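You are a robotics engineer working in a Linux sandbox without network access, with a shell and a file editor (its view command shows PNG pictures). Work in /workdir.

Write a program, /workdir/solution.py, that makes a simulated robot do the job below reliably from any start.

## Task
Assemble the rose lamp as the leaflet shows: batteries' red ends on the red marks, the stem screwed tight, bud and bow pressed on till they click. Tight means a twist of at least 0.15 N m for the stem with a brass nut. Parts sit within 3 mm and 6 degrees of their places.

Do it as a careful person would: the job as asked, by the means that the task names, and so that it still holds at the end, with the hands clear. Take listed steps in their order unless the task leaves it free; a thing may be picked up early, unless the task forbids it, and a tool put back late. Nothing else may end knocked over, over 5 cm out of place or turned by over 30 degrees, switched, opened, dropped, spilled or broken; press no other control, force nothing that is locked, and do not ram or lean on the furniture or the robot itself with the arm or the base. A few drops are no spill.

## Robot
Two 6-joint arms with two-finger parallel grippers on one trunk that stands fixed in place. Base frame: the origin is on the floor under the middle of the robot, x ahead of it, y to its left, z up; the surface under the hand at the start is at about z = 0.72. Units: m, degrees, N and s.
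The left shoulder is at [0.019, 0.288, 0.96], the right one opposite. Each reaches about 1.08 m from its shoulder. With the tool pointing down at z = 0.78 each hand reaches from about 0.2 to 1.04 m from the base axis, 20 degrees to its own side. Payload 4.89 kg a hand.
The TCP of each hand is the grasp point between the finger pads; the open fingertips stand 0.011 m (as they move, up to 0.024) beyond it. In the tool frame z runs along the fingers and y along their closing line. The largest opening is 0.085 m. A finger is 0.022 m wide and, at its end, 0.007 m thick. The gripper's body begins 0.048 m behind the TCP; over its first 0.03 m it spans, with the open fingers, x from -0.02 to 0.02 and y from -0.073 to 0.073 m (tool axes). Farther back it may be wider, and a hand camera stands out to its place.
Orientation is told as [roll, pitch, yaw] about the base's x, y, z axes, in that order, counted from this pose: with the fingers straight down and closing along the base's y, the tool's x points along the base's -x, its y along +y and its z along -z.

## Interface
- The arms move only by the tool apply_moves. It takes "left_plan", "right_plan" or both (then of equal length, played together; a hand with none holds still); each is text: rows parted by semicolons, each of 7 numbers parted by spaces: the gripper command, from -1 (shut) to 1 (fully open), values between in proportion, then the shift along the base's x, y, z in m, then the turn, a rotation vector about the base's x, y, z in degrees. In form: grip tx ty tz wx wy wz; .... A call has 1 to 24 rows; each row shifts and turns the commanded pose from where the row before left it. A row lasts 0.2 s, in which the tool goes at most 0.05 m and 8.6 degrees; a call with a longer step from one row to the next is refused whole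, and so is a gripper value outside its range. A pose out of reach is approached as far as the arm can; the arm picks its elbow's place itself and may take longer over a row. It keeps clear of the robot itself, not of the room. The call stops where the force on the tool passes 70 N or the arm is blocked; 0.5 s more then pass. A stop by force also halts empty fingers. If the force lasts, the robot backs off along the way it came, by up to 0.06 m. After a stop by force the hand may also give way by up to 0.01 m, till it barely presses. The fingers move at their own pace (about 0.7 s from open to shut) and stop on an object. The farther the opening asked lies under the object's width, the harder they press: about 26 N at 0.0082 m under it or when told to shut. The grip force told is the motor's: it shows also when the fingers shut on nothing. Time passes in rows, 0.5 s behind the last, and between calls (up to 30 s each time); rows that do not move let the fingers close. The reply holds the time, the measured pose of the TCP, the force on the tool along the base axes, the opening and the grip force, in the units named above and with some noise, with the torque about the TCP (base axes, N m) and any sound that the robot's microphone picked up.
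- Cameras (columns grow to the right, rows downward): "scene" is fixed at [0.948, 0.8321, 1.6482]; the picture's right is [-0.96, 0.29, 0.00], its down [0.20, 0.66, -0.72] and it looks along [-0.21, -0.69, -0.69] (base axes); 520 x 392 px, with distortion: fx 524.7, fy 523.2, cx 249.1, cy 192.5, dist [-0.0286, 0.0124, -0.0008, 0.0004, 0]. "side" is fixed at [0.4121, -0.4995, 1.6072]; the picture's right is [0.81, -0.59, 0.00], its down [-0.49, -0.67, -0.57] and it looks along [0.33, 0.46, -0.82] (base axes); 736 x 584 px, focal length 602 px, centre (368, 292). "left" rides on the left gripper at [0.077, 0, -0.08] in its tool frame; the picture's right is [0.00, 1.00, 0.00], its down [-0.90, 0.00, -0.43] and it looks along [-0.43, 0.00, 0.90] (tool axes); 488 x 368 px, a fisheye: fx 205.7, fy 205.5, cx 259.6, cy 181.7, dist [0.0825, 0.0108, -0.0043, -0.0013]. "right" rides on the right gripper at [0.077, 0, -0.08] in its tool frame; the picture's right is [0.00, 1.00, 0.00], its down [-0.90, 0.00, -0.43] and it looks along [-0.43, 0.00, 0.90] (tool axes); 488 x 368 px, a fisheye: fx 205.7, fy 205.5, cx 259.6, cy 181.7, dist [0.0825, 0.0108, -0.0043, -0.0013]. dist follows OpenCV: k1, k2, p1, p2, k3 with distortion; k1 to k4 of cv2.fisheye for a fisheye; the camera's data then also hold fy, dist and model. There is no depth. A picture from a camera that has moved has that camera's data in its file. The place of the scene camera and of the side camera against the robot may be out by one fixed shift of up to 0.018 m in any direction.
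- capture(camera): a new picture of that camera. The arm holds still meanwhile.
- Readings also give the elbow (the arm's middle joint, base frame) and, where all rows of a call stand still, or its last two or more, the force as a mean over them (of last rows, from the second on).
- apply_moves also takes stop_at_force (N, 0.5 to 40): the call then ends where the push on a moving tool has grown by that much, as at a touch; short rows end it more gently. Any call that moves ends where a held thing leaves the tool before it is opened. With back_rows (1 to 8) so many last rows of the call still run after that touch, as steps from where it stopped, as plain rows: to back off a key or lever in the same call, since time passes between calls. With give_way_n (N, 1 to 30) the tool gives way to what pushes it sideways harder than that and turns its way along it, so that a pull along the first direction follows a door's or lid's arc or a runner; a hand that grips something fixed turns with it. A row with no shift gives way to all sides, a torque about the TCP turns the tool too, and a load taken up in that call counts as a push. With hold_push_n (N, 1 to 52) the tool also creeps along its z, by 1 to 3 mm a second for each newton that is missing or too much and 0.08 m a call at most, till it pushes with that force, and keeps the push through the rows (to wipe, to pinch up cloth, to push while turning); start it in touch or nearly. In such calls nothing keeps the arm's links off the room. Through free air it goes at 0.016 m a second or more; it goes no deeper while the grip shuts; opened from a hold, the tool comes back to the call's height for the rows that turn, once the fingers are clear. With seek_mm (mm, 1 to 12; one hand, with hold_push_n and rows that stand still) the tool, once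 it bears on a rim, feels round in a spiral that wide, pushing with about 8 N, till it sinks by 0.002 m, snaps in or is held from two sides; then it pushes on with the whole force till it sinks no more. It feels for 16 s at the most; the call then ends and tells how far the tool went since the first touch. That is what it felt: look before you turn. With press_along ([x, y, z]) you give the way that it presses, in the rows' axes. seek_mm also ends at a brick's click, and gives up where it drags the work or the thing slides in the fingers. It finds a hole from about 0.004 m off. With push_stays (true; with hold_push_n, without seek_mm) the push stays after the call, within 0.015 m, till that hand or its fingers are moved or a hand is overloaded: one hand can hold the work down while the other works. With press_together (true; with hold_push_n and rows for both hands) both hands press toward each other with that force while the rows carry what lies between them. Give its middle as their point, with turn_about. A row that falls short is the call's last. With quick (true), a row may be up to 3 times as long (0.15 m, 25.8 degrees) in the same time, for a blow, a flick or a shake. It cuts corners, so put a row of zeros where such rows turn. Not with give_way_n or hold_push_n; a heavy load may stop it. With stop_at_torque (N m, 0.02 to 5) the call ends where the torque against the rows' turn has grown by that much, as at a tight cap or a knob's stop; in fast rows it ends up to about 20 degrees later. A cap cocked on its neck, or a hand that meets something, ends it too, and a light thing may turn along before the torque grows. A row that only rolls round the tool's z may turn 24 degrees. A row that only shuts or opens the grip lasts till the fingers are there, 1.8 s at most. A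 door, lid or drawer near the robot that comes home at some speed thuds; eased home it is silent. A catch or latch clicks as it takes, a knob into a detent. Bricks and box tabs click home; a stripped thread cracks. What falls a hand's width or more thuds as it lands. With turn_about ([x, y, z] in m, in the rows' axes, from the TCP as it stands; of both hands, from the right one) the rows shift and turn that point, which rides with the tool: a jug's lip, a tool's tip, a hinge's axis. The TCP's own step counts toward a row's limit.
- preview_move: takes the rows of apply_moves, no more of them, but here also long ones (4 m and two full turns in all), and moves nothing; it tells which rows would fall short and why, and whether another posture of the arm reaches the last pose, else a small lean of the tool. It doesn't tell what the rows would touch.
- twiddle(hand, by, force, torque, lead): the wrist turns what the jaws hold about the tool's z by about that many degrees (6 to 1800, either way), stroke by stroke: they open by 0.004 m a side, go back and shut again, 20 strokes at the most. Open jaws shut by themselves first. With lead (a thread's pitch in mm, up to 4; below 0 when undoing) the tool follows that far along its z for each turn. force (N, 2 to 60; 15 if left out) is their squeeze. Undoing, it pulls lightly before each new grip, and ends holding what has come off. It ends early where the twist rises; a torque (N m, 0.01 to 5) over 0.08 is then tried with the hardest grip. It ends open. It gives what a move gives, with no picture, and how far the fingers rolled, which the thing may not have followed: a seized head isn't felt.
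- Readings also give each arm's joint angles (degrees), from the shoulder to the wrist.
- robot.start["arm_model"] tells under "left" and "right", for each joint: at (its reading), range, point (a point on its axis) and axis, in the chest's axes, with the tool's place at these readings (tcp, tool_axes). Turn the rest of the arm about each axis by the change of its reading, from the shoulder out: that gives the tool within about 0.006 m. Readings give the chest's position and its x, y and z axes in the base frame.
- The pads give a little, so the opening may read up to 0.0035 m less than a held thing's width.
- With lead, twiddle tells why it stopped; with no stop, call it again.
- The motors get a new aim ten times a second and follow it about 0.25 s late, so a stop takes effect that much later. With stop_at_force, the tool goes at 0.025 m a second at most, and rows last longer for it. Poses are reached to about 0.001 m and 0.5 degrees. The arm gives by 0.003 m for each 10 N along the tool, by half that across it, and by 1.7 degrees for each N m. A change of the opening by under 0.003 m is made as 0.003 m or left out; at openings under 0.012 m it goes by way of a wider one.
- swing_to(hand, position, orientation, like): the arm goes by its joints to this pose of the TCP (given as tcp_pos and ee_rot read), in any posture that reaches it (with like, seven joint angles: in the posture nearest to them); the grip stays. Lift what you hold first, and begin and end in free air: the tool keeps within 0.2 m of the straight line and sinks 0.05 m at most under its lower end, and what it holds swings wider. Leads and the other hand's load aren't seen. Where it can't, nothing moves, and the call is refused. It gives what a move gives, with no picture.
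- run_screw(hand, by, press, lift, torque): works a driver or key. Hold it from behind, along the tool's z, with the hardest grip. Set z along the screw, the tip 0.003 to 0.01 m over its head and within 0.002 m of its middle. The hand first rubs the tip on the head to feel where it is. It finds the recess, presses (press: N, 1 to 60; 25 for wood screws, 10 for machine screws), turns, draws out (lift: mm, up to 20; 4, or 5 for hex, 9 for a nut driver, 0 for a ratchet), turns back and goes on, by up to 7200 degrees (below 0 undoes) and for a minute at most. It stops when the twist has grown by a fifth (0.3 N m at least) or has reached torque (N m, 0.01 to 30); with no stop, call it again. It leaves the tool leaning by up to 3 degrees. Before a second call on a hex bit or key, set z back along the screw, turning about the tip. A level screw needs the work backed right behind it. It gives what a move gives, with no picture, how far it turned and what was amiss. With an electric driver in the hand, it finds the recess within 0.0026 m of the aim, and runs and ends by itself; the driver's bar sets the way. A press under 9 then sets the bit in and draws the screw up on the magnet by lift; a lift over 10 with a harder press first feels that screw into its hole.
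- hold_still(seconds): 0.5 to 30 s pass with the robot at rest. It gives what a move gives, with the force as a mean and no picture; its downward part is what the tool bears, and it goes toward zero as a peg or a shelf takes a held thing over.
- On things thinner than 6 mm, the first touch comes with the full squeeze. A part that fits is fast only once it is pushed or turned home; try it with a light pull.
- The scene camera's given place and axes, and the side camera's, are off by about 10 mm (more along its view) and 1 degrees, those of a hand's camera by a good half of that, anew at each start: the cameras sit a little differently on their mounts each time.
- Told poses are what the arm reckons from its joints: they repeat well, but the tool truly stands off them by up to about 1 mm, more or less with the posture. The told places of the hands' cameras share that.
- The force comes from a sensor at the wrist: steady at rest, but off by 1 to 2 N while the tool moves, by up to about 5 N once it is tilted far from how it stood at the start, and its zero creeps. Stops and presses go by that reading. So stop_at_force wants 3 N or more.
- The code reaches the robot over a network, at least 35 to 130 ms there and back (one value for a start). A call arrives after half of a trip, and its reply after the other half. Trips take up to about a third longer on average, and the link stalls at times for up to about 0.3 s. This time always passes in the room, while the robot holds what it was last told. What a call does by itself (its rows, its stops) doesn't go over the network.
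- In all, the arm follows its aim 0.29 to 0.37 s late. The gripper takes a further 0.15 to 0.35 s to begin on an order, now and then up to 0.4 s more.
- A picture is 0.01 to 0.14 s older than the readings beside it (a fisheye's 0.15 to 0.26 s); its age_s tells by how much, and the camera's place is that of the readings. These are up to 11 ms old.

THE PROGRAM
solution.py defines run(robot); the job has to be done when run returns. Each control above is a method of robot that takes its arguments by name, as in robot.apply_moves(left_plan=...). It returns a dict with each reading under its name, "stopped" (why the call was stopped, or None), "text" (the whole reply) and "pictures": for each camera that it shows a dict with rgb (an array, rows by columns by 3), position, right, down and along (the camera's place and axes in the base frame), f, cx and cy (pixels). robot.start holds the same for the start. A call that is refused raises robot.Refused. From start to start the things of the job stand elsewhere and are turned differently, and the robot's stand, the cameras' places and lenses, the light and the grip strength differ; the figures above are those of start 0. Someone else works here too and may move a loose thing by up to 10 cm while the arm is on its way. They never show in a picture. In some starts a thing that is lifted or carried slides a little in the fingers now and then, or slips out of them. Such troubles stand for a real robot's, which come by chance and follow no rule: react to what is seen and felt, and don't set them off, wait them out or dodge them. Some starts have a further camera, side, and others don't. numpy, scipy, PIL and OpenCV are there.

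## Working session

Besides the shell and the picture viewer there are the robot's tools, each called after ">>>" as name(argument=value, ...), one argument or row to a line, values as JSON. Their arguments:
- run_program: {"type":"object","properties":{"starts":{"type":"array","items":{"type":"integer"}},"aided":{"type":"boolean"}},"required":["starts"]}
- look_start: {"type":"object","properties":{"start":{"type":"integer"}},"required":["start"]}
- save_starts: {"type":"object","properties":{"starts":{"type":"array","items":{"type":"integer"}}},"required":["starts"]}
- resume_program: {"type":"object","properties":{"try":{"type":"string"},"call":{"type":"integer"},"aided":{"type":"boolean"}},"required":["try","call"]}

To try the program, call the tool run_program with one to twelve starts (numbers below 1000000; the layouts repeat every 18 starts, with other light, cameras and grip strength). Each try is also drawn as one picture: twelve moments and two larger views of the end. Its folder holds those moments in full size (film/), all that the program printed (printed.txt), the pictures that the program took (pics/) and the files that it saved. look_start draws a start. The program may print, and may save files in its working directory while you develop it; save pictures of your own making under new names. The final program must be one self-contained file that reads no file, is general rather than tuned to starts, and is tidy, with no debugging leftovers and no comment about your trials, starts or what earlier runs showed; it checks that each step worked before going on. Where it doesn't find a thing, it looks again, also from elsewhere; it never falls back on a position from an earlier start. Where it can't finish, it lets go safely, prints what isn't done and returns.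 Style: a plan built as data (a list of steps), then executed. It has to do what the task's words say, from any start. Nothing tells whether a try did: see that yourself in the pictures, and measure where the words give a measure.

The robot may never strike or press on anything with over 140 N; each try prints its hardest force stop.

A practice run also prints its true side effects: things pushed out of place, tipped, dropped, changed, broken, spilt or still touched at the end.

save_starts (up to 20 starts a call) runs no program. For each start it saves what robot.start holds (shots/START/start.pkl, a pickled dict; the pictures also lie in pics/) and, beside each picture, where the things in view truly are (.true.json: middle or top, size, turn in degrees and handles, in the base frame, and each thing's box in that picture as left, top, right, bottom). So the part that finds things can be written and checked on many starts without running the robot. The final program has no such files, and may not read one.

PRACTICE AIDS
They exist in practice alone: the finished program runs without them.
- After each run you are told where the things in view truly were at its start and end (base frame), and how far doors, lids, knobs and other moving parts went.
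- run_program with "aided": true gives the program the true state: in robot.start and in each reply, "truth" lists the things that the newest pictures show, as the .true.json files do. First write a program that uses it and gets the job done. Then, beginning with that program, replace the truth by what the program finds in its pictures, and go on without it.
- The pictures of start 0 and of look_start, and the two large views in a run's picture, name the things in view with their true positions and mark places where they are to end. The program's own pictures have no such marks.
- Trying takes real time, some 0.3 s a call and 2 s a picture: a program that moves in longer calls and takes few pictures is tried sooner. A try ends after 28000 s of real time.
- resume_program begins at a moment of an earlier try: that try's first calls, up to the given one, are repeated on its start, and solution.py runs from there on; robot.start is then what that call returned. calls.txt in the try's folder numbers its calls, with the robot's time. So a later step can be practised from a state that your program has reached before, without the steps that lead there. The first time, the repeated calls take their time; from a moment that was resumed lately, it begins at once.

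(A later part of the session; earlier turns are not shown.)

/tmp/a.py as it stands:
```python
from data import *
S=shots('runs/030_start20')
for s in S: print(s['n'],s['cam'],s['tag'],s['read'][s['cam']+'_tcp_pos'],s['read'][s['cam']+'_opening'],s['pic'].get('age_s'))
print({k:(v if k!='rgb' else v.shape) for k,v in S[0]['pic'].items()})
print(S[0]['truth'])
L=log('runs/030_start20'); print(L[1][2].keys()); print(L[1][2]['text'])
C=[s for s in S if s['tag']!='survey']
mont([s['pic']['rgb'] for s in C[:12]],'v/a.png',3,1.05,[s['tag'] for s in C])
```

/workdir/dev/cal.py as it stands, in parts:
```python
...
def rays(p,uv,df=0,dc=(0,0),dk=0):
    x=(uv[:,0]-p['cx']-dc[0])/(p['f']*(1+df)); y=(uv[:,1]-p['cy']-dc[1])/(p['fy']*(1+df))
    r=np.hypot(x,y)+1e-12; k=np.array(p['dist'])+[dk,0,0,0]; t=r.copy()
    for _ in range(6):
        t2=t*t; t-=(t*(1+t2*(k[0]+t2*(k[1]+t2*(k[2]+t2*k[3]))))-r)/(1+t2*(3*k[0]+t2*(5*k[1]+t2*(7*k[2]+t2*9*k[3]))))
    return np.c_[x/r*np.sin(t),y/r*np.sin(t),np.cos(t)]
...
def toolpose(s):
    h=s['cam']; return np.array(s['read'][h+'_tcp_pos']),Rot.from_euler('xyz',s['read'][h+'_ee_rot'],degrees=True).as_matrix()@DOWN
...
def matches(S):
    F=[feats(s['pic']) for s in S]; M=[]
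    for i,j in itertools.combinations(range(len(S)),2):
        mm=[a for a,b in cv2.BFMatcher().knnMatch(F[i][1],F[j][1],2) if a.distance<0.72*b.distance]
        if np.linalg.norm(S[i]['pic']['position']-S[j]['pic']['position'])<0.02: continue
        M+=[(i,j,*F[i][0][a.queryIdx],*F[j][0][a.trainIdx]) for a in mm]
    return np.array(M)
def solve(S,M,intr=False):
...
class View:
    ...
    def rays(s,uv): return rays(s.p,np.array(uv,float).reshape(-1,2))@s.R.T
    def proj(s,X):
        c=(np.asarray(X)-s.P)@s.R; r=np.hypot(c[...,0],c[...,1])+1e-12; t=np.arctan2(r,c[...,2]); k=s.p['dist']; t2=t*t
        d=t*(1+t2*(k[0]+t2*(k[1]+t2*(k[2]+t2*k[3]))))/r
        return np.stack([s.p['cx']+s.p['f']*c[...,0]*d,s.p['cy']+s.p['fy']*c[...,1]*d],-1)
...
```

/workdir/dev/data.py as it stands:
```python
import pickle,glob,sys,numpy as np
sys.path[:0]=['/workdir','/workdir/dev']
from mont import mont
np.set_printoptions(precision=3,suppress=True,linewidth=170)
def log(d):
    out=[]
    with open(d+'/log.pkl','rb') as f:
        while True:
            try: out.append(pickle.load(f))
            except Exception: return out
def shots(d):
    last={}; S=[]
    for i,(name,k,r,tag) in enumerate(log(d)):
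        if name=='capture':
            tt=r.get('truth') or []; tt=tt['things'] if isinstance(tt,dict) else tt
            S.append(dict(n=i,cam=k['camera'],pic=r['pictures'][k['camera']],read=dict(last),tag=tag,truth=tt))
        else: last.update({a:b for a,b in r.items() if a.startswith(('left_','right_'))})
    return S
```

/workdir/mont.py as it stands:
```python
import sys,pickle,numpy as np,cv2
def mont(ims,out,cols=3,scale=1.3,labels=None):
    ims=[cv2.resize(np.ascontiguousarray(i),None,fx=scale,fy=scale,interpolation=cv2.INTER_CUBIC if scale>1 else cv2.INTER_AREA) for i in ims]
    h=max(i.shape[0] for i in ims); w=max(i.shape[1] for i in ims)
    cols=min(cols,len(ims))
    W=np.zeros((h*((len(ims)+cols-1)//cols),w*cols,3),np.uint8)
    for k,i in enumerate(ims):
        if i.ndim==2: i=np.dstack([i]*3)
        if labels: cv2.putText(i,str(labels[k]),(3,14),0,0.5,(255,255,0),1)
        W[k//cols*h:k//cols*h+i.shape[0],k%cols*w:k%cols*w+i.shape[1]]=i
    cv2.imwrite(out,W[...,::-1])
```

View /workdir/v/a.png

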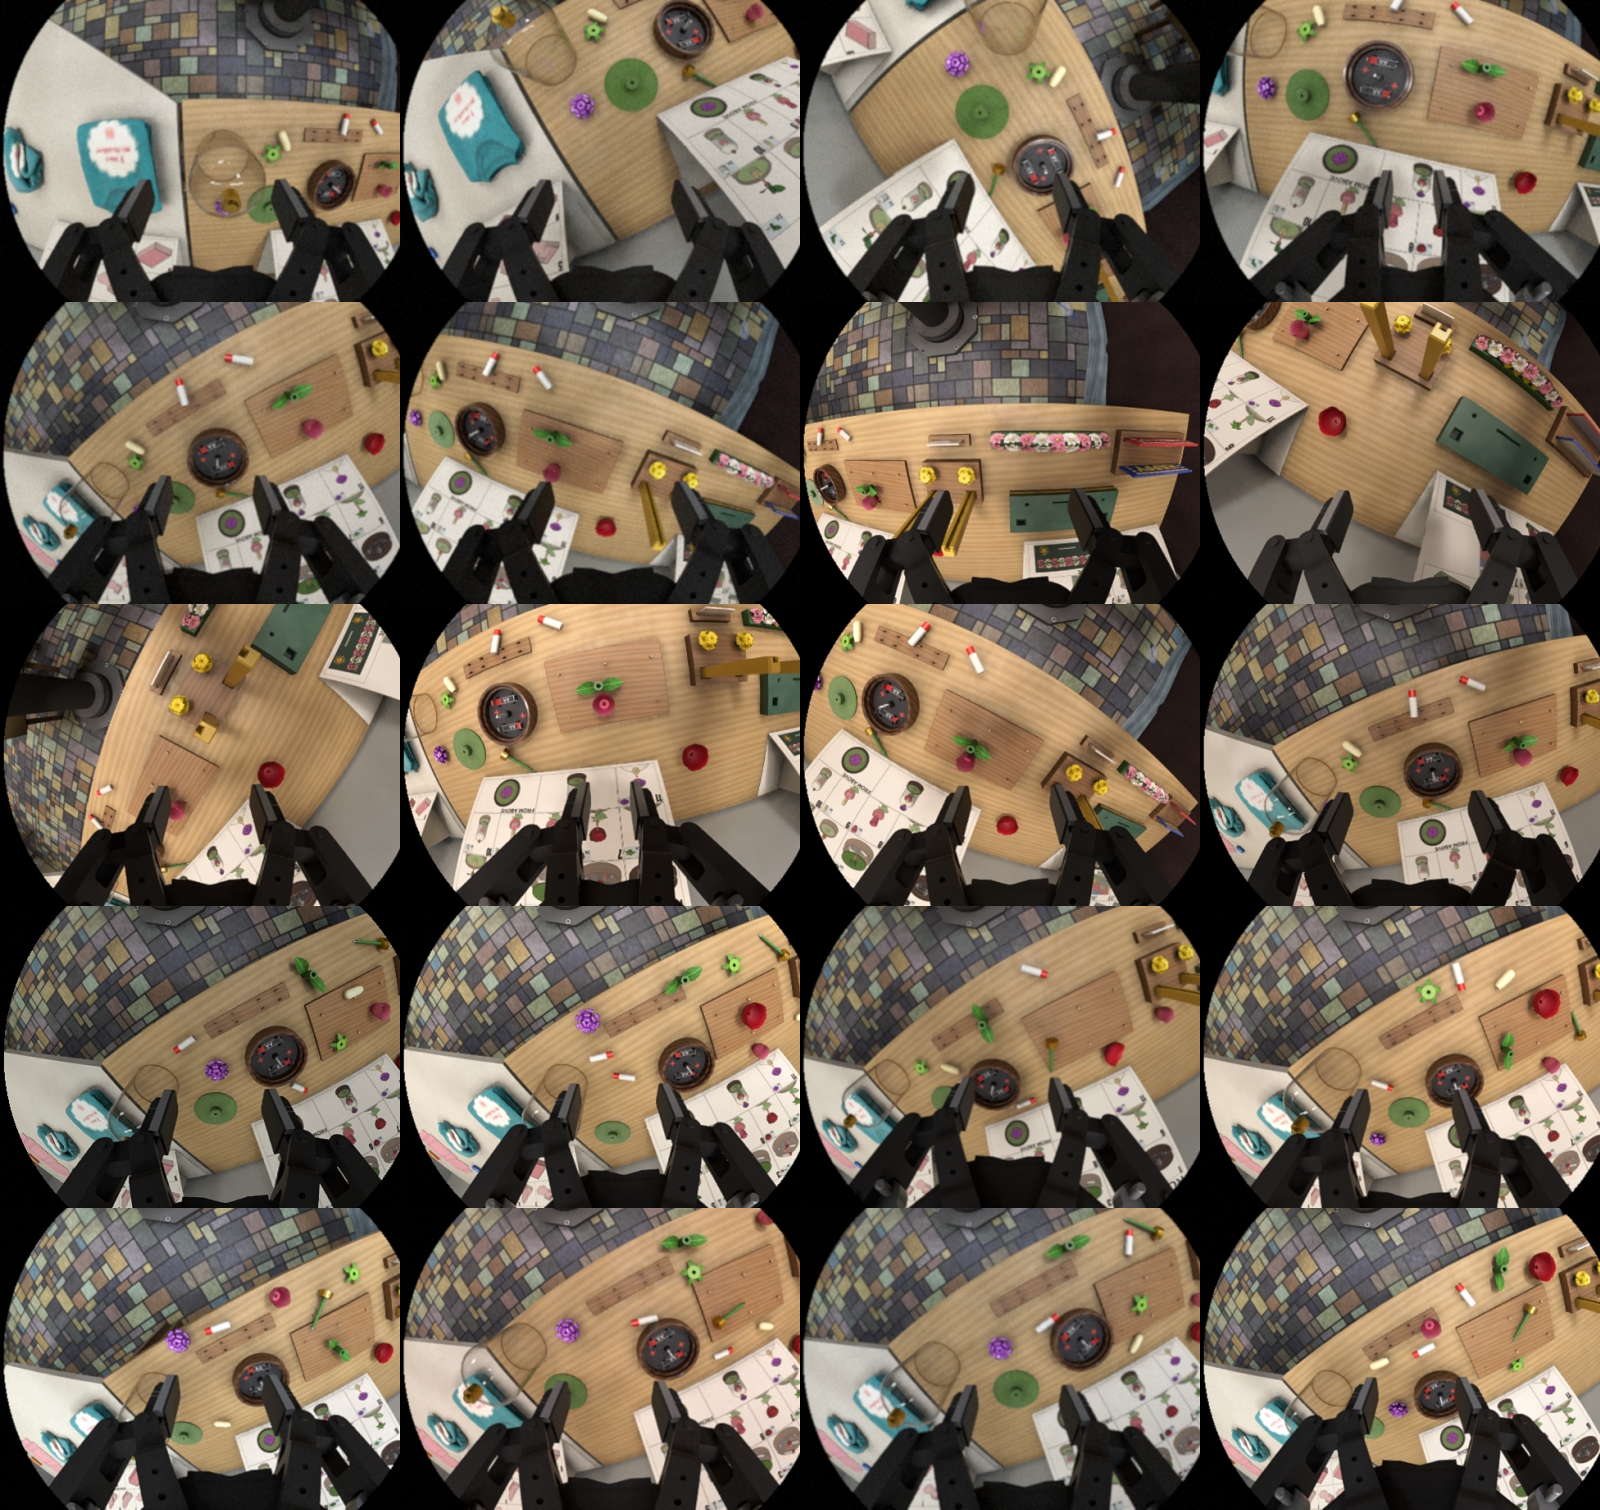

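```bash
cd /workdir && echo $PYTHONPATH && cat > py <<'E'
#!/bin/bash
PYTHONPATH=$PYTHONPATH:/workdir/dev:/workdir exec python "$@"
E
chmod +x py && ./py /tmp/a.py
```

```text
4 right survey [0.6201, -0.4203, 0.9599] 0.0853 0.211
6 right survey [0.8767, -0.3797, 0.9602] 0.0853 0.231
8 right survey [0.76, -0.22, 0.9599] 0.06 0.228
10 right survey [0.8197, -0.06, 0.9597] 0.03 0.205
12 right survey [0.6597, -0.1001, 0.9596] 0.06 0.235
14 right survey [0.6202, 0.1408, 0.9605] 0.0853 0.221
16 right round lamp base [0.8186, -0.0865, 0.8296] 0.0853 0.208
18 right round lamp base [0.8694, -0.008, 0.8298] 0.0853 0.228
20 right round lamp base [0.9075, -0.1121, 0.8302] 0.0853 0.215
22 right white battery with a red end [0.6275, 0.0115, 0.8299] 0.0853 0.221
24 right white battery with a red end [0.6792, 0.0882, 0.8301] 0.0853 0.208
26 right white battery with a red end [0.7179, -0.0147, 0.8301] 0.0853 0.218
28 right moss green cover [0.8606, -0.2256, 0.8303] 0.0853 0.204
30 right moss green cover [0.9428, -0.208, 0.8299] 0.0853 0.224
32 right moss green cover [0.9054, -0.3061, 0.8301] 0.0853 0.208
35 right sleeve with two leaves [0.7977, 0.0398, 0.8299] 0.0853 0.221
37 right sleeve with two leaves [0.8063, 0.0964, 0.8305] 0.0853 0.231
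39 right sleeve with two leaves [0.8631, 0.0061, 0.8301] 0.0853 0.218
41 right pale green calyx [0.628, -0.0479, 0.8297] 0.0853 0.204
43 right pale green calyx [0.6791, 0.0291, 0.8304] 0.0853 0.214
45 right pale green calyx [0.7176, -0.0743, 0.8299] 0.0853 0.224
47 right wide red petal cup [0.7391, 0.145, 0.8302] 0.0853 0.221
49 right wide red petal cup [0.7793, 0.1343, 0.8299] 0.0853 0.208
51 right wide red petal cup [0.7834, 0.0634, 0.8297] 0.0853 0.218
53 right clear dome [0.6693, -0.295, 0.9602] 0.0853 0.224
55 right clear dome [0.72, -0.2183, 0.9596] 0.0853 0.234
57 right clear dome [0.7589, -0.3208, 0.9601] 0.0853 0.211
59 right cream light bud [0.6688, 0.0903, 0.8301] 0.0853 0.218
61 right cream light bud [0.7205, 0.1673, 0.8298] 0.0853 0.218
63 right cream light bud [0.7582, 0.0643, 0.8305] 0.0853 0.214
66 right purple rosette bow [0.9023, -0.3532, 0.8299] 0.0853 0.224
68 right purple rosette bow [0.8248, -0.3028, 0.8298] 0.0853 0.234
70 right purple rosette bow [0.9279, -0.2644, 0.8299] 0.0853 0.221
74 left survey [0.6195, 0.4196, 0.96] 0.0853 0.222
76 left survey [0.877, 0.3796, 0.9604] 0.0853 0.229
78 left survey [0.7606, 0.2197, 0.9598] 0.0605 0.236
80 left survey [0.819, 0.0596, 0.96] 0.0305 0.222
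82 left survey [0.6606, 0.1004, 0.9601] 0.0605 0.232
84 left survey [0.6203, -0.1407, 0.9598] 0.0853 0.219
86 left narrow pink petal cup [0.8956, 0.1422, 0.8303] 0.0853 0.226
88 left narrow pink petal cup [0.9339, 0.1739, 0.8301] 0.0853 0.236
90 left narrow pink petal cup [0.9002, 0.0754, 0.8301] 0.0853 0.222
{'position': array([ 0.557, -0.421,  1.052]), 'right': array([0.002, 1.   , 0.001]), 'down': array([ 0.964, -0.002,  0.265]), 'along': array([ 0.265,  0.001, -0.964]), 'f': 205.7, 'cx': 259.6, 'cy': 181.7, 'fy': 205.5, 'dist': array([ 0.083,  0.011, -0.004, -0.001]), 'model': 'fisheye', 'age_s': 0.211, 'rgb': (368, 488, 3)}
[{'name': 'round lamp base', 'centre': [0.818, -0.086, 0.745], 'size': [0.124, 0.124, 0.05], 'yaw': -92.0, 'tilt': 0, 'foot_top_z': [0.72, 0.77]}, {'name': 'white battery with a red end', 'centre': [0.751, -0.229, 0.727], 'size': [0.05, 0.014, 0.014], 'yaw': 37.0, 'tilt': 0, 'foot_top_z': [0.72, 0.734]}, {'name': 'white battery with a red end', 'centre': [0.628, 0.011, 0.727], 'size': [0.05, 0.014, 0.014], 'yaw': -11.0, 'tilt': 0, 'foot_top_z': [0.72, 0.734]}, {'name': 'moss green cover', 'centre': [0.861, -0.225, 0.729], 'size': [0.107, 0.107, 0.018], 'yaw': 90.0, 'tilt': 0, 'foot_top_z': [0.72, 0.738]}, {'name': 'sleeve with two leaves', 'centre': [0.797, 0.04, 0.747], 'size': [0.082, 0.024, 0.034], 'yaw': 160.0, 'tilt': 0, 'foot_top_z': [0.73, 0.764]}, {'name': 'pale green calyx', 'centre': [0.628, -0.048, 0.728], 'size': [0.044, 0.046, 0.015], 'yaw': 7.0, 'tilt': 0, 'foot_top_z': [0.72, 0.735]}, {'name': 'wide red petal cup', 'centre': [0.739, 0.145, 0.747], 'size': [0.055, 0.055, 0.034], 'yaw': -42.0, 'tilt': 0, 'foot_top_z': [0.73, 0.764]}, {'name': 'narrow pink petal cup', 'centre': [0.896, 0.141, 0.739], 'size': [0.036, 0.036, 0.038], 'yaw':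 -63.0, 'tilt': 0, 'foot_top_z': [0.72, 0.758]}, {'name': 'clear dome', 'centre': [0.669, -0.295, 0.813], 'size': [0.107, 0.107, 0.186], 'yaw': 159.0, 'tilt': 0, 'foot_top_z': [0.72, 0.906]}, {'name': 'stem with a brass nut', 'centre': [0.84, 0.244, 0.729], 'size': [0.026, 0.026, 0.085], 'yaw': -100.0, 'tilt': 98, 'foot_top_z': [0.706, 0.751]}, {'name': 'cream light bud', 'centre': [0.669, 0.09, 0.729], 'size': [0.018, 0.018, 0.044], 'yaw': -161.0, 'tilt': 90, 'foot_top_z': [0.719, 0.739]}, {'name': 'purple rosette bow', 'centre': [0.902, -0.354, 0.732], 'size': [0.046, 0.046, 0.025], 'yaw': -80.0, 'tilt': 0, 'foot_top_z': [0.72, 0.745]}, {'name': 'folded teal t-shirt', 'centre': [0.75, -0.572, 0.751], 'size': [0.189, 0.229, 0.021], 'yaw': -89.0, 'tilt': 0, 'foot_top_z': [0.738, 0.763]}, {'name': 'folded teal t-shirt', 'centre': [0.754, -0.579, 0.73], 'size': [0.189, 0.229, 0.021], 'yaw': -91.0, 'tilt': 0, 'foot_top_z': [0.718, 0.742]}, {'name': 'pink flower crown', 'centre': [0.67, 0.55, 0.751], 'size': [0.236, 0.032, 0.062], 'yaw': -90.0, 'tilt': 0, 'foot_top_z': [0.72, 0.782]}, {'name': 'white name card', 'centre': [0.67, 0.345, 0.745], 'size': [0.064, 0.003, 0.04], 'yaw': -90.0, 'tilt': 0, 'foot_top_z': [0.725, 0.765]}]
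dict_keys(['stopped', 'text', 'time', 'left_tcp_pos', 'left_ee_rot', 'left_ft_force', 'left_mean force', 'left_moment', 'left_opening', 'left_finger_force', 'left_joint angles', 'left_elbow', 'right_tcp_pos', 'right_ee_rot', 'right_ft_force', 'right_mean force', 'right_moment', 'right_opening', 'right_finger_force', 'right_joint angles', 'right_elbow', "right joints allow a turn about the tool's z of", 'chest position', 'chest axes', 'truth', 'pictures'])
time: 3.8
left_tcp_pos: [0.5652, 0.2042, 1.01]
left_ee_rot: [0.0, 0.0, 0.0]
left_ft_force: [-0.1, 0.0, 0.2]
left_mean force: [-0.03, 0.18, 0.18]
left_moment: [-0.01, -0.01, 0.01]
left_opening: 0.0853
left_finger_force: 0.0
left_joint angles: [9.0, 8.5, 0.0, 100.7, 109.1, 90.0, 9.0]
left_elbow: [0.1212, 0.403, 1.3802]
right_tcp_pos: [0.4198, -0.5001, 0.9997]
right_ee_rot: [-0.1, 0.0, 0.0]
right_ft_force: [-0.1, 0.2, -0.2]
right_mean force: [-0.23, -0.36, -0.07]
right_moment: [-0.02, 0.0, -0.01]
right_opening: 0.0853
right_finger_force: 0.1
right_joint angles: [-33.8, -17.6, 0.0, 126.0, 108.4, 90.1, -33.9]
right_elbow: [-0.0432, -0.3432, 1.365]
right joints allow a turn about the tool's z of: [200.0, -140.0]
chest position: [-0.0, 0.0001, 0.9602]
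chest axes: [[1.0, 0.0, 0.0], [0.0, 1.0, 0.0], [0.0, 0.0, 1.0]]
```

View /workdir/v/a.png

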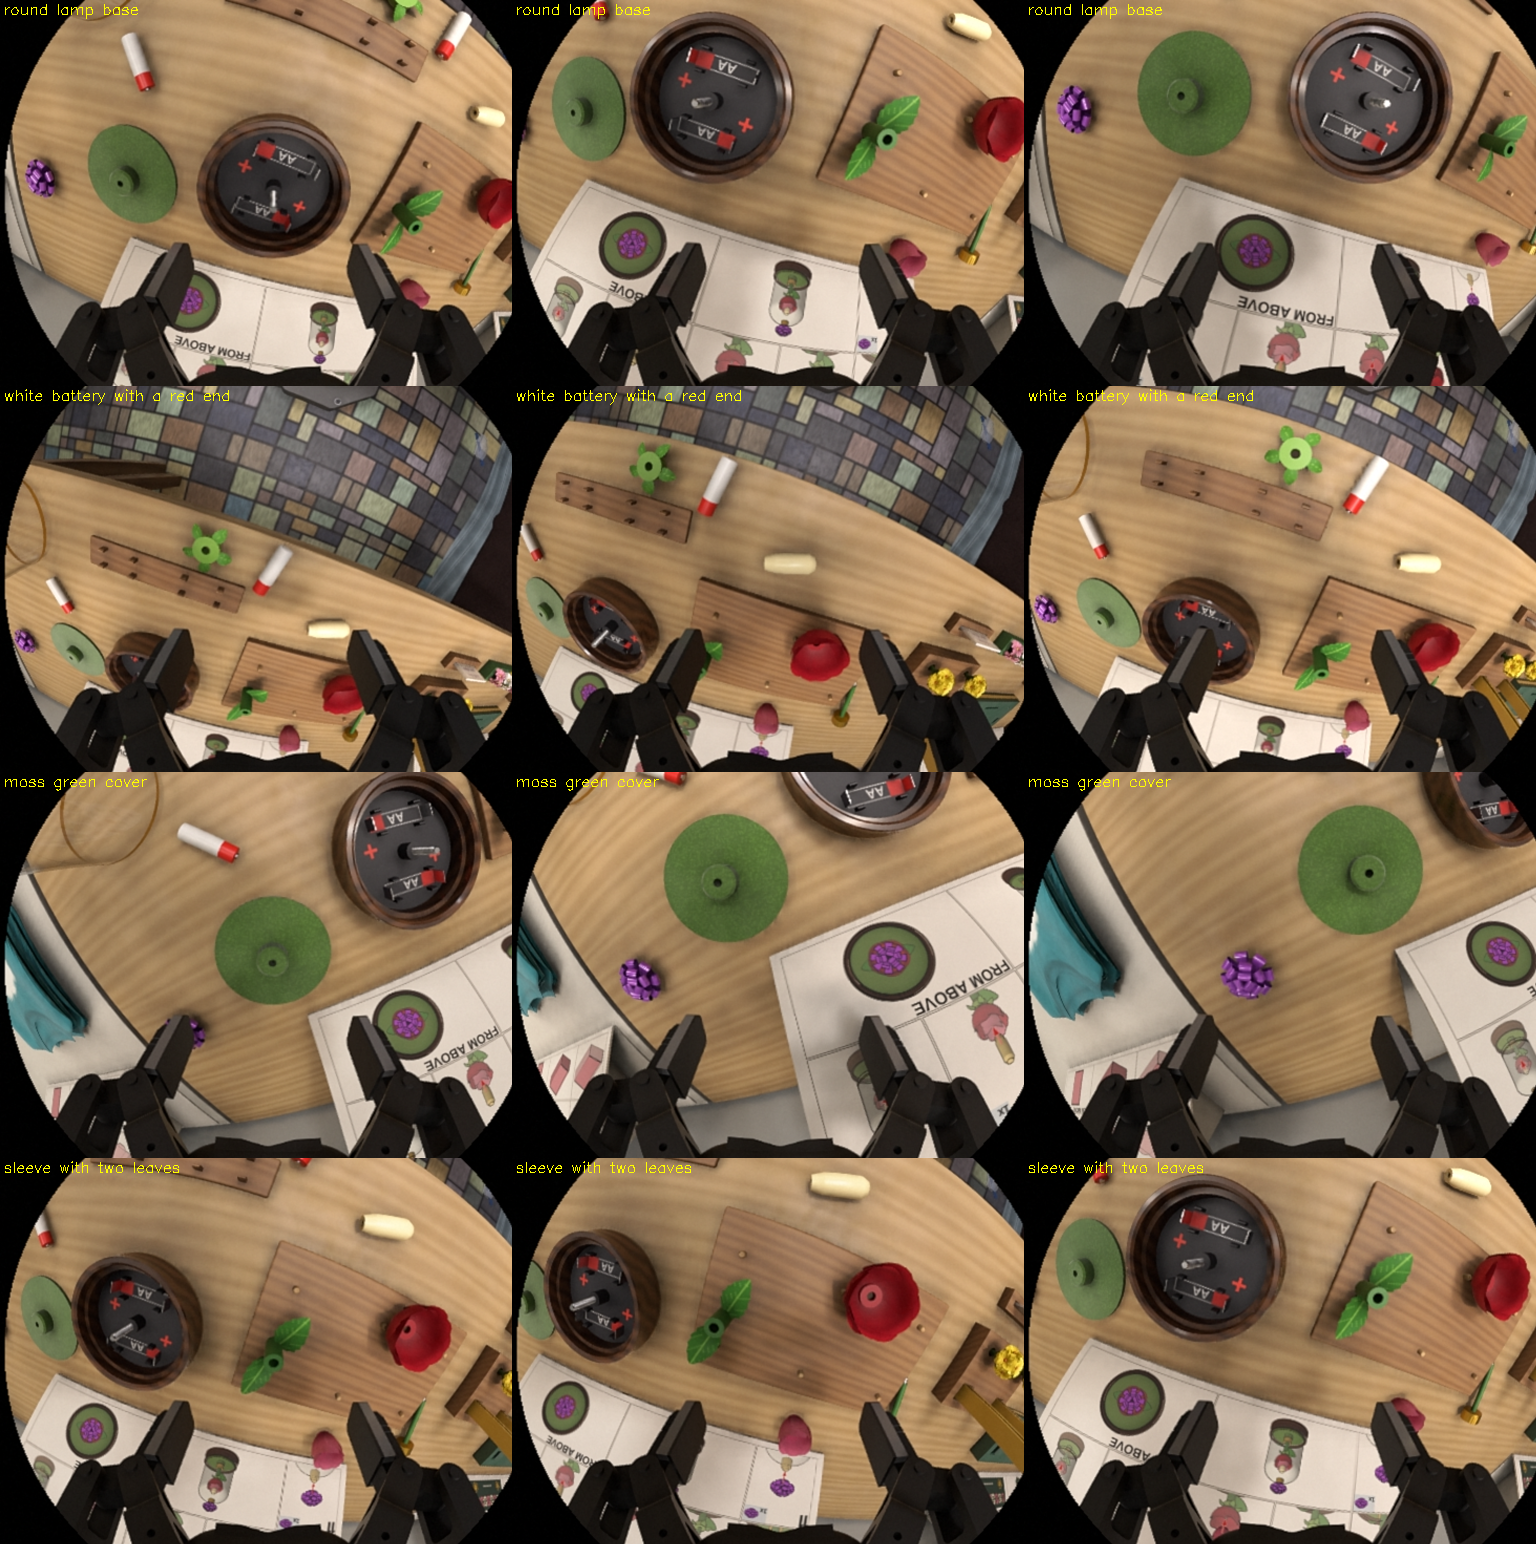

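```bash
cd /workdir && cat > dev/refcal.py <<'E'
from data import *
import cal,time
out={}
for d in sorted(glob.glob('runs/029_*')+glob.glob('runs/030_*')):
    S=shots(d)
    for h in ('right','left'):
        A=[s for s in S if s['cam']==h]; A=A[:6]+A[6::2]
        M=cal.matches(A); x,sd,n,r=cal.solve(A,M); out[d,h]=x
        x2,sd2,n2,r2=cal.solve(A,M[(M[:,0]<6)&(M[:,1]<6)])
        print(d[-7:],h[0],x.round(2),n,round(r,2),'| survey diff',(x2-x).round(2),n2,sd2.round(2))
pickle.dump(out,open('dev/refcal.pkl','wb'))
E
time ./py dev/refcal.py
```

```text
start18 r [ 0.99  4.5  -1.62  0.17 -0.01  0.19] 3747 0.32 | survey diff [-0.36  0.15  0.9   0.03  0.02 -0.  ] 512 [0.28 0.73 1.96 0.04 0.03 0.04]
start18 l [ 4.01 -5.4   1.57  0.1   0.46  0.84] 628 0.23 | survey diff [0. 0. 0. 0. 0. 0.] 628 [0.21 0.61 1.57 0.02 0.02 0.03]
start19 r [-2.8  -1.68  7.12  0.11 -0.44  0.37] 4221 0.26 | survey diff [ 0.28 -0.81  3.07  0.02 -0.06  0.04] 695 [0.21 0.41 1.11 0.02 0.02 0.02]
start19 l [ 1.7   0.97 -0.42  0.34  0.44  0.44] 945 0.27 | survey diff [ 0.35  0.02 -0.45 -0.   -0.02  0.01] 742 [0.26 0.71 1.76 0.02 0.02 0.03]
start21 r [-3.38 -2.55 -5.37 -0.53 -0.12  0.18] 5923 0.22 | survey diff [ 0.1   1.05 -0.78  0.05  0.01 -0.03] 1102 [0.21 0.6  1.35 0.01 0.01 0.03]
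start21 l [ 1.2   1.29 -2.5   0.31 -0.54 -0.89] 1623 0.23 | survey diff [ 0.27 -1.38  3.88  0.    0.02 -0.07] 1275 [0.21 0.49 1.1  0.01 0.01 0.02]
start27 r [  2.26   4.14 -11.21   0.16  -0.1   -0.3 ] 6683 0.26 | survey diff [ 0.04  0.07  3.1   0.05 -0.02  0.04] 834 [0.15 0.43 1.32 0.02 0.02 0.03]
start27 l [ 5.05 -0.26 -2.21  0.09  0.43  0.59] 567 0.23 | survey diff [0. 0. 0. 0. 0. 0.] 567 [0.19 0.59 1.58 0.02 0.02 0.03]
start20 r [ 2.08 -2.77  4.58 -0.02  0.07 -0.34] 8143 0.23 | survey diff [-0.05 -0.66  2.6   0.04 -0.03  0.04] 1118 [0.22 0.56 1.42 0.02 0.02 0.03]
start20 l [ 5.68  3.89 -9.37  0.68  0.24 -0.35] 946 0.28 | survey diff [ 0.63 -1.46  3.23 -0.01  0.   -0.05] 830 [0.49 1.18 2.41 0.03 0.03 0.05]
start22 r [-5.42  6.09  4.05 -1.08  0.09  0.15] 11915 0.23 | survey diff [ 0.76  1.8  -2.36  0.03 -0.04 -0.01] 1677 [0.23 0.5  1.1  0.01 0.01 0.02]
start22 l [ 3.   -4.08  1.32 -0.23  0.31  0.57] 1813 0.24 | survey diff [ 0.05 -0.33  1.95  0.01  0.01 -0.03] 1668 [0.22 0.47 1.22 0.01 0.01 0.02]
start23 r [ 2.32  4.01  2.42 -0.31  0.09  0.26] 5366 0.28 | survey diff [ 0.1   1.06 -2.86  0.06 -0.03 -0.03] 585 [0.26 0.57 1.42 0.02 0.02 0.03]
start23 l [ 1.8  -4.86 14.92  0.35  0.4  -0.04] 708 0.31 | survey diff [ 0.33 -1.21  2.77 -0.    0.02 -0.05] 530 [0.27 0.57 1.49 0.03 0.02 0.03]
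start24 r [-3.29  1.85  1.23  0.16 -0.14  0.05] 5127 0.29 | survey diff [ 0.34 -0.04  0.25  0.02 -0.05 -0.01] 519 [0.28 0.86 1.99 0.03 0.03 0.04]
start24 l [  5.76   0.52 -12.55   0.4    0.03  -0.32] 2593 0.23 | survey diff [ 0.13 -1.    1.69 -0.02  0.02 -0.06] 738 [0.29 0.68 1.59 0.02 0.02 0.03]
start25 r [-1.72  5.34 -5.66  0.09 -0.12  0.24] 8621 0.24 | survey diff [ 0.55  0.62  0.94  0.07 -0.03  0.03] 1101 [0.24 0.56 1.4  0.02 0.02 0.03]
start25 l [ 0.11  2.82  6.89  0.21 -0.34 -0.13] 1000 0.26 | survey diff [ 0.13 -0.34  1.31  0.01  0.   -0.01] 825 [0.27 0.73 1.8  0.02 0.02 0.03]
start26 r [ -1.6    2.28 -13.25   0.11  -0.81  -0.17] 19020 0.21 | survey diff [ 0.03 -0.92  2.07  0.   -0.04  0.05] 1251 [0.2  0.47 1.08 0.01 0.01 0.02]
start26 l [ 0.93 -1.82 15.19 -0.16 -0.24 -0.21] 1200 0.3 | survey diff [-0.25  0.44  3.36  0.07  0.04 -0.04] 967 [0.37 0.92 2.32 0.02 0.02 0.04]
start30 r [  5.1    2.16 -10.84  -0.05  -0.43   0.12] 5534 0.39 | survey diff [-0.38  0.84  1.38 -0.21 -0.12  0.56] 873 [0.52 1.45 4.61 0.04 0.05 0.08]
start30 l [  6.74   6.79 -15.01   0.19   0.25  -0.01] 1136 0.26 | survey diff [ 0.4  -0.29  0.01  0.01 -0.01 -0.01] 937 [0.27 0.76 1.92 0.02 0.02 0.04]
start34 r [-3.58  5.17 16.7  -0.45 -0.09 -0.08] 3368 0.27 | survey diff [ 0.31  0.79 -0.9   0.05 -0.03 -0.01] 460 [0.22 0.42 1.26 0.03 0.02 0.02]
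start34 l [ 5.79 -5.01 13.27  0.16  0.49 -0.47] 1911 0.25 | survey diff [-0.29  0.23 -1.92 -0.02 -0.01  0.03] 554 [0.21 0.66 1.72 0.03 0.02 0.03]
real	0m50.514s
user	1m26.477s
sys	0m2.404s
```

```bash
cd /workdir && cat > /tmp/a.py <<'E'
from data import *
import cal,cv2
R=pickle.load(open('dev/refcal.pkl','rb'))
ims=[]
for d,i in (('runs/030_start20',4),('runs/030_start20',3),('runs/029_start19',5),('runs/030_start23',4)):
    s=shots(d)[i]; v=cal.View(s['pic'],R[d,s['cam']]); p,T=cal.toolpose(s); w=s['read'][s['cam']+'_opening']
    tip=np.sqrt(0.0575**2-(w/2-0.0055)**2)-0.033
    k=6; im=cv2.resize((255*(s['pic']['rgb']/255.)**0.6).astype(np.uint8),None,fx=k,fy=k,interpolation=cv2.INTER_CUBIC)
    for sg in (1,-1):
        P=np.array([[x,sg*(w/2+y),tip-z] for x in (-.011,.011) for y in (0,0.007) for z in (0,0.0375)])
        uv=(v.proj(P@T.T+p)+0.5)*k-0.5
        for a in range(8):
            for b in (1,2,4):
                if not a&b: cv2.line(im,tuple(uv[a].round().astype(int)),tuple(uv[a|b].round().astype(int)),(0,255,255),1)
    ims.append(im[195*k:300*k,130*k:390*k])
mont(ims,'v/a.png',1,0.8)
E
./py /tmp/a.py
```

```text
(no output)
```

View /workdir/v/a.png

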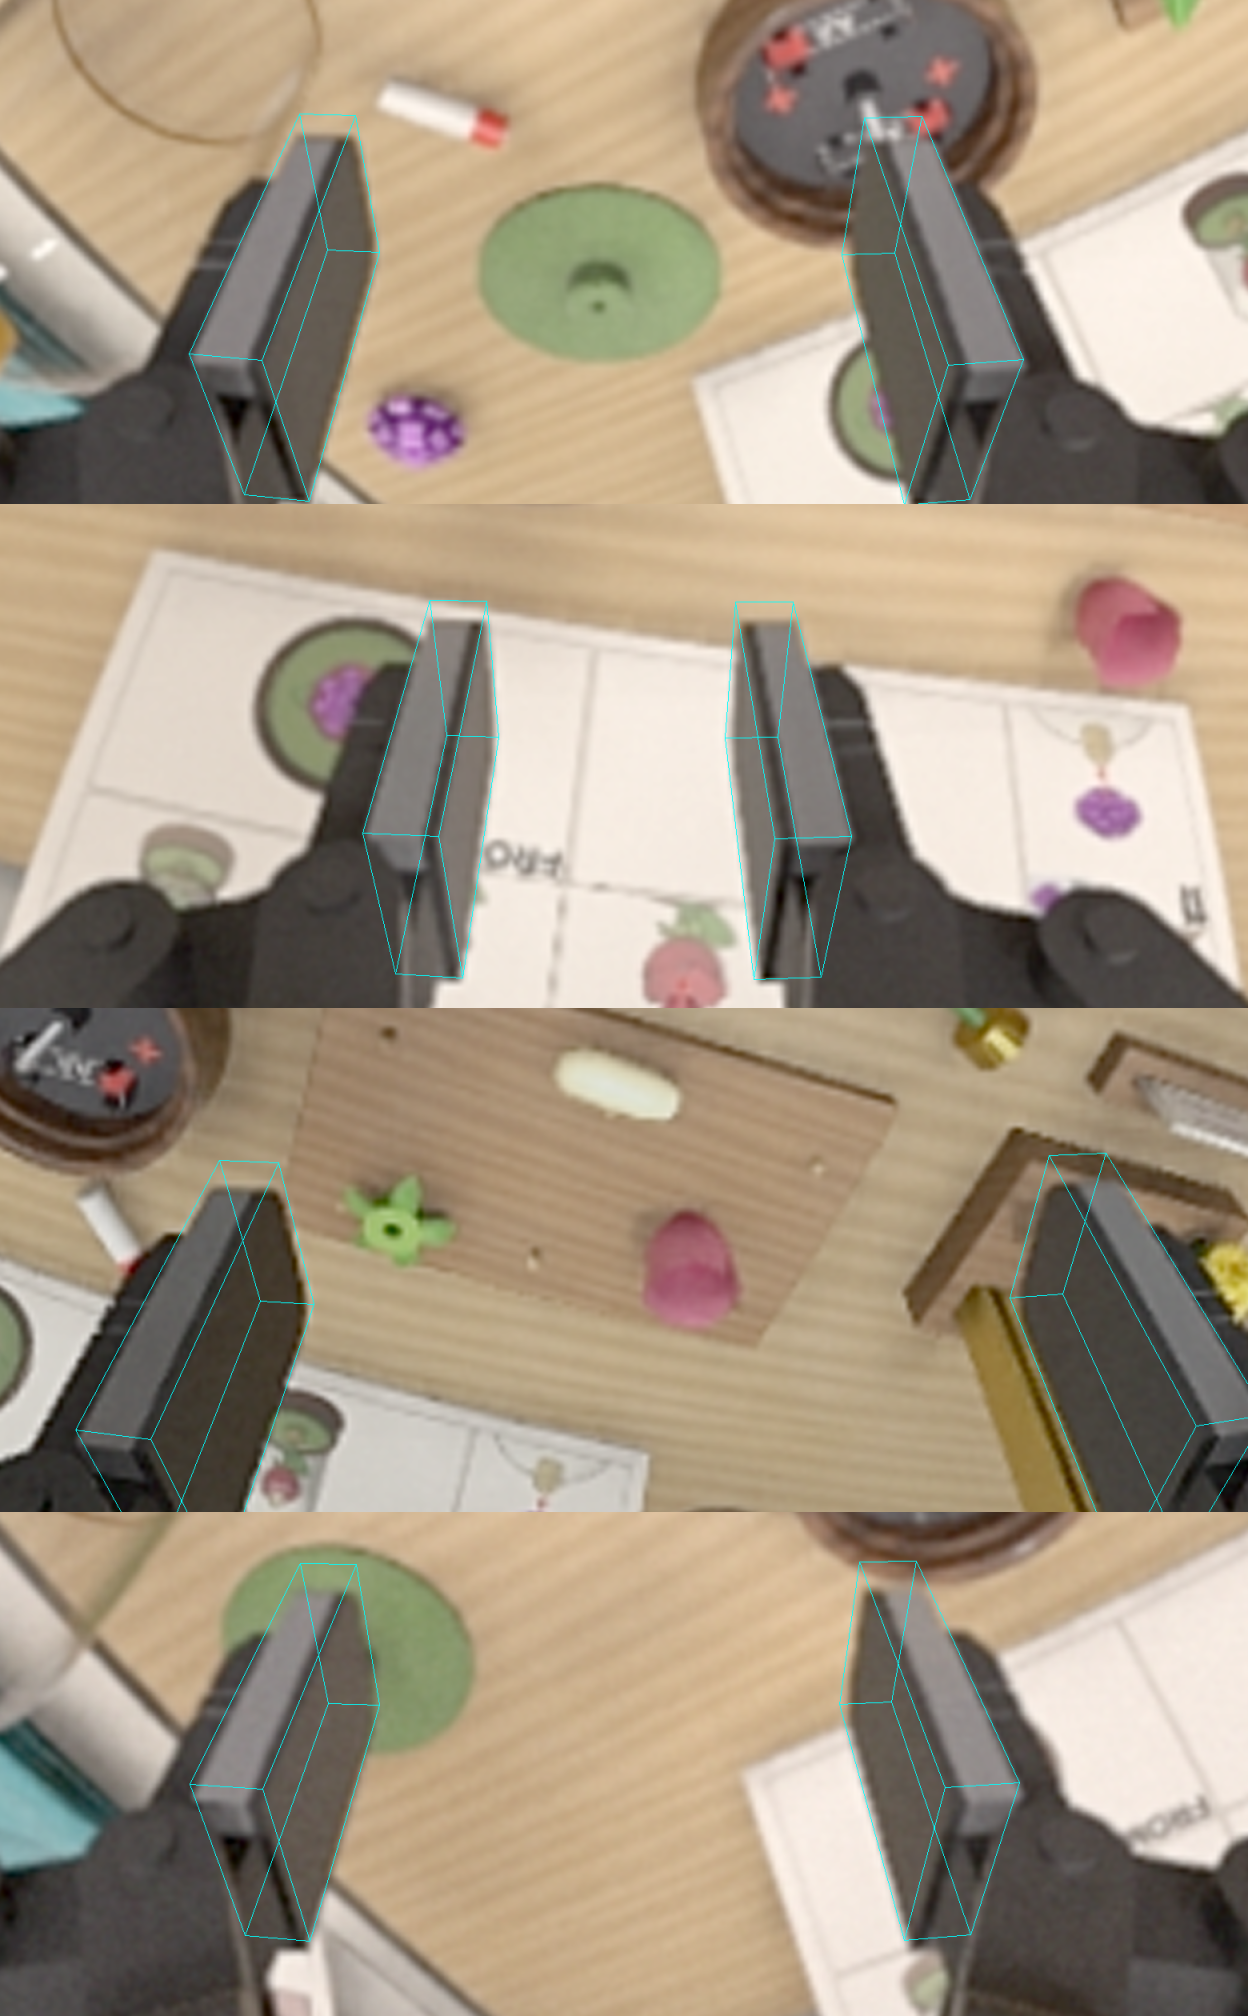

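```bash
cd /workdir && cat > /tmp/a.py <<'E'
from data import *
import cal,cv2
R=pickle.load(open('dev/refcal.pkl','rb'))
d='runs/030_start30'; A=[s for s in shots(d) if s['cam']=='right'][:9]
for s in A: print(s['read']['right_tcp_pos'],s['read']['right_ee_rot'],s['pic']['position'],s['pic']['age_s'])
M=cal.matches(A); V=[cal.View(s['pic'],R[d,'right']) for s in A]
import itertools
for i,j in itertools.combinations(range(7),2):
    m=M[(M[:,0]==i)&(M[:,1]==j)]
    if not len(m): continue
    a=V[i].rays(m[:,2:4]); b=V[j].rays(m[:,4:6]); t=V[j].P-V[i].P; na=np.cross(t,a); nb=np.cross(t,b)
    r=206*(na*b).sum(1)/np.sqrt((na**2).sum(1)+(nb**2).sum(1))
    c=np.cross(a,b); s=(nb*c).sum(1)/(c*c).sum(1); z=V[i].P[2]+s*a[:,2]
    print(i,j,len(m),np.percentile(r,[10,30,50,70,90]).round(2),np.histogram(z[abs(r)<15],[-99,-0.1,0.1,0.68,0.74,1.05,99])[0])
print(open(d+'/calls.txt').read()[:1500])
E
./py /tmp/a.py
```

```text
[0.6197, -0.4196, 0.9597] [0.0, 9.9, -0.3] [ 0.557 -0.42   1.052] 0.247
[0.8774, -0.3794, 0.9602] [-0.1, 14.8, -29.8] [ 0.829 -0.352  1.057] 0.244
[0.7607, -0.2193, 0.9601] [0.1, 10.2, 59.7] [ 0.729 -0.274  1.052] 0.226
[0.8192, -0.0607, 0.9598] [0.1, 4.8, 10.4] [ 0.749 -0.074  1.046] 0.223
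[0.6606, -0.1001, 0.9598] [-0.2, 0.1, -30.1] [ 0.593 -0.061  1.04 ] 0.222
[0.6196, 0.1405, 0.9599] [0.2, -0.2, 20.0] [0.546 0.113 1.039] 0.22
[0.8009, -0.1899, 0.8302] [0.0, 0.2, 20.0] [ 0.728 -0.217  0.91 ] 0.231
[0.8513, -0.1125, 0.8292] [0.0, 0.2, 20.0] [ 0.778 -0.14   0.909] 0.242
[0.8896, -0.2163, 0.8299] [-0.3, -0.2, 20.0] [ 0.816 -0.243  0.909] 0.221
0 1 89 [-79.31 -35.01  -0.59  -0.24  42.97] [ 0 24  5  3  6  1]
0 2 170 [-1.51 -0.86 -0.72  0.48 72.9 ] [ 5 94  4 10  1  1]
0 3 68 [-32.79  -1.11  17.43  53.16  86.23] [ 1 11  2  5  0  6]
0 4 206 [-3.04 -0.92 -0.79 -0.59  3.57] [  1 155   2   4  10  13]
0 5 166 [-8.91 -1.69 -0.92 -0.72  0.66] [ 2 99  9  7  1 30]
0 6 58 [-95.33  -3.54   8.99  60.89  98.37] [0 4 0 3 1 7]
1 2 99 [-40.06  -0.12   0.05   0.31   5.1 ] [ 2 33  3 16 21  4]
1 3 49 [-93.85 -23.49   0.11   0.35   5.63] [ 0  0  1 10 16  3]
1 4 87 [-21.41  -0.09   0.06   0.16   0.5 ] [ 1 59  1  7  6  0]
1 5 42 [-91.06 -38.79 -11.29   0.16   0.94] [ 0  1  0  3 17  0]
1 6 39 [-110.1   -80.14  -54.2    -4.75    1.69] [1 0 0 4 7 1]
2 3 98 [-16.32  -0.49  -0.17   0.04  10.55] [ 1 13  3 16 37 10]
2 4 99 [-34.18  -0.01   0.14   0.22   1.17] [ 0 58  1 12  6  0]
2 5 67 [-59.22 -18.71  -0.05   0.21  11.07] [ 1 27  1  1  7  1]
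2 6 50 [-38.45  -0.13   0.23  16.02  62.71] [ 1  5  2 14  5  1]
3 4 39 [-20.43  -1.41   0.04   2.19  72.32] [ 0  1  1 12  8  0]
3 5 56 [-68.71  -0.72  -0.17   0.22  15.67] [ 2 22  0  7  7  1]
3 6 41 [-26.19  -1.1   -0.03   9.87  93.96] [0 4 2 9 7 1]
4 5 188 [-36.44  -0.3   -0.11   0.02   0.52] [  0 116   3   9  12   7]
4 6 47 [-29.08   7.53  49.38  65.74  93.99] [0 0 0 1 6 4]
5 6 54 [-63.19  -5.65   2.8   36.5   87.09] [2 7 1 3 2 4]
1 3.6 s apply_moves
2 7.9 s apply_moves
3 11.1 s apply_moves
4 11.1 s capture
5 14.3 s apply_moves
6 14.3 s capture
7 18.3 s apply_moves
8 18.4 s capture
9 21.7 s apply_moves
10 21.8 s capture
11 24.5 s apply_moves
12 24.6 s capture
13 27.7 s apply_moves
14 27.8 s capture
15 33.0 s apply_moves
16 33.0 s capture
17 35.2 s apply_moves
18 35.2 s capture
19 37.4 s apply_moves
20 37.5 s capture
21 42.6 s apply_moves
22 42.7 s capture
23 44.8 s apply_moves
24 44.9 s capture
25 47.0 s apply_moves
26 47.1 s capture
27 52.7 s apply_moves
28 54.2 s apply_moves
29 54.3 s capture
30 56.4 s apply_moves
31 56.5 s capture
32 58.6 s apply_moves
33 58.7 s capture
34 64.3 s apply_moves
35 65.8 s apply_moves
36 65.9 s capture
37 68.0 s apply_moves
38 68.1 s capture
39 70.2 s apply_moves
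40 70.3 s capture
41 75.9 s apply_moves
42 78.0 s apply_moves
43 78.1 s capture
44 80.2 s apply_moves
45 80.3 s capture
46 82.4 s apply_moves
47 82.5 s capture
48 88.1 s apply_moves
49 88.1 s capture
50 90.3 s apply_moves
51 90.3 s capture
52 92.5 s apply_moves
53 92.5 s capture
54 98.1 s apply_moves
55 99.2 s apply_moves
56 99.3 s capture
57 101.4 s apply_moves
58 101.5 s capture
59 103.6 s apply_moves
60 103.7 s capture
61 107.4 s apply_moves
62 107.5 s capture
63 109.5 s apply_moves
64 109.5 s capture
65 111.7 s apply_moves
66 111.7 s capture
67 117.3 s apply_moves
68 120.2 s apply_moves
69 120.3 s capture
70 122.5 s apply_moves
71 122.5 s capture
72 124.7 s apply_moves
73 124.7 s capture
74 130.3 s apply_mov
```

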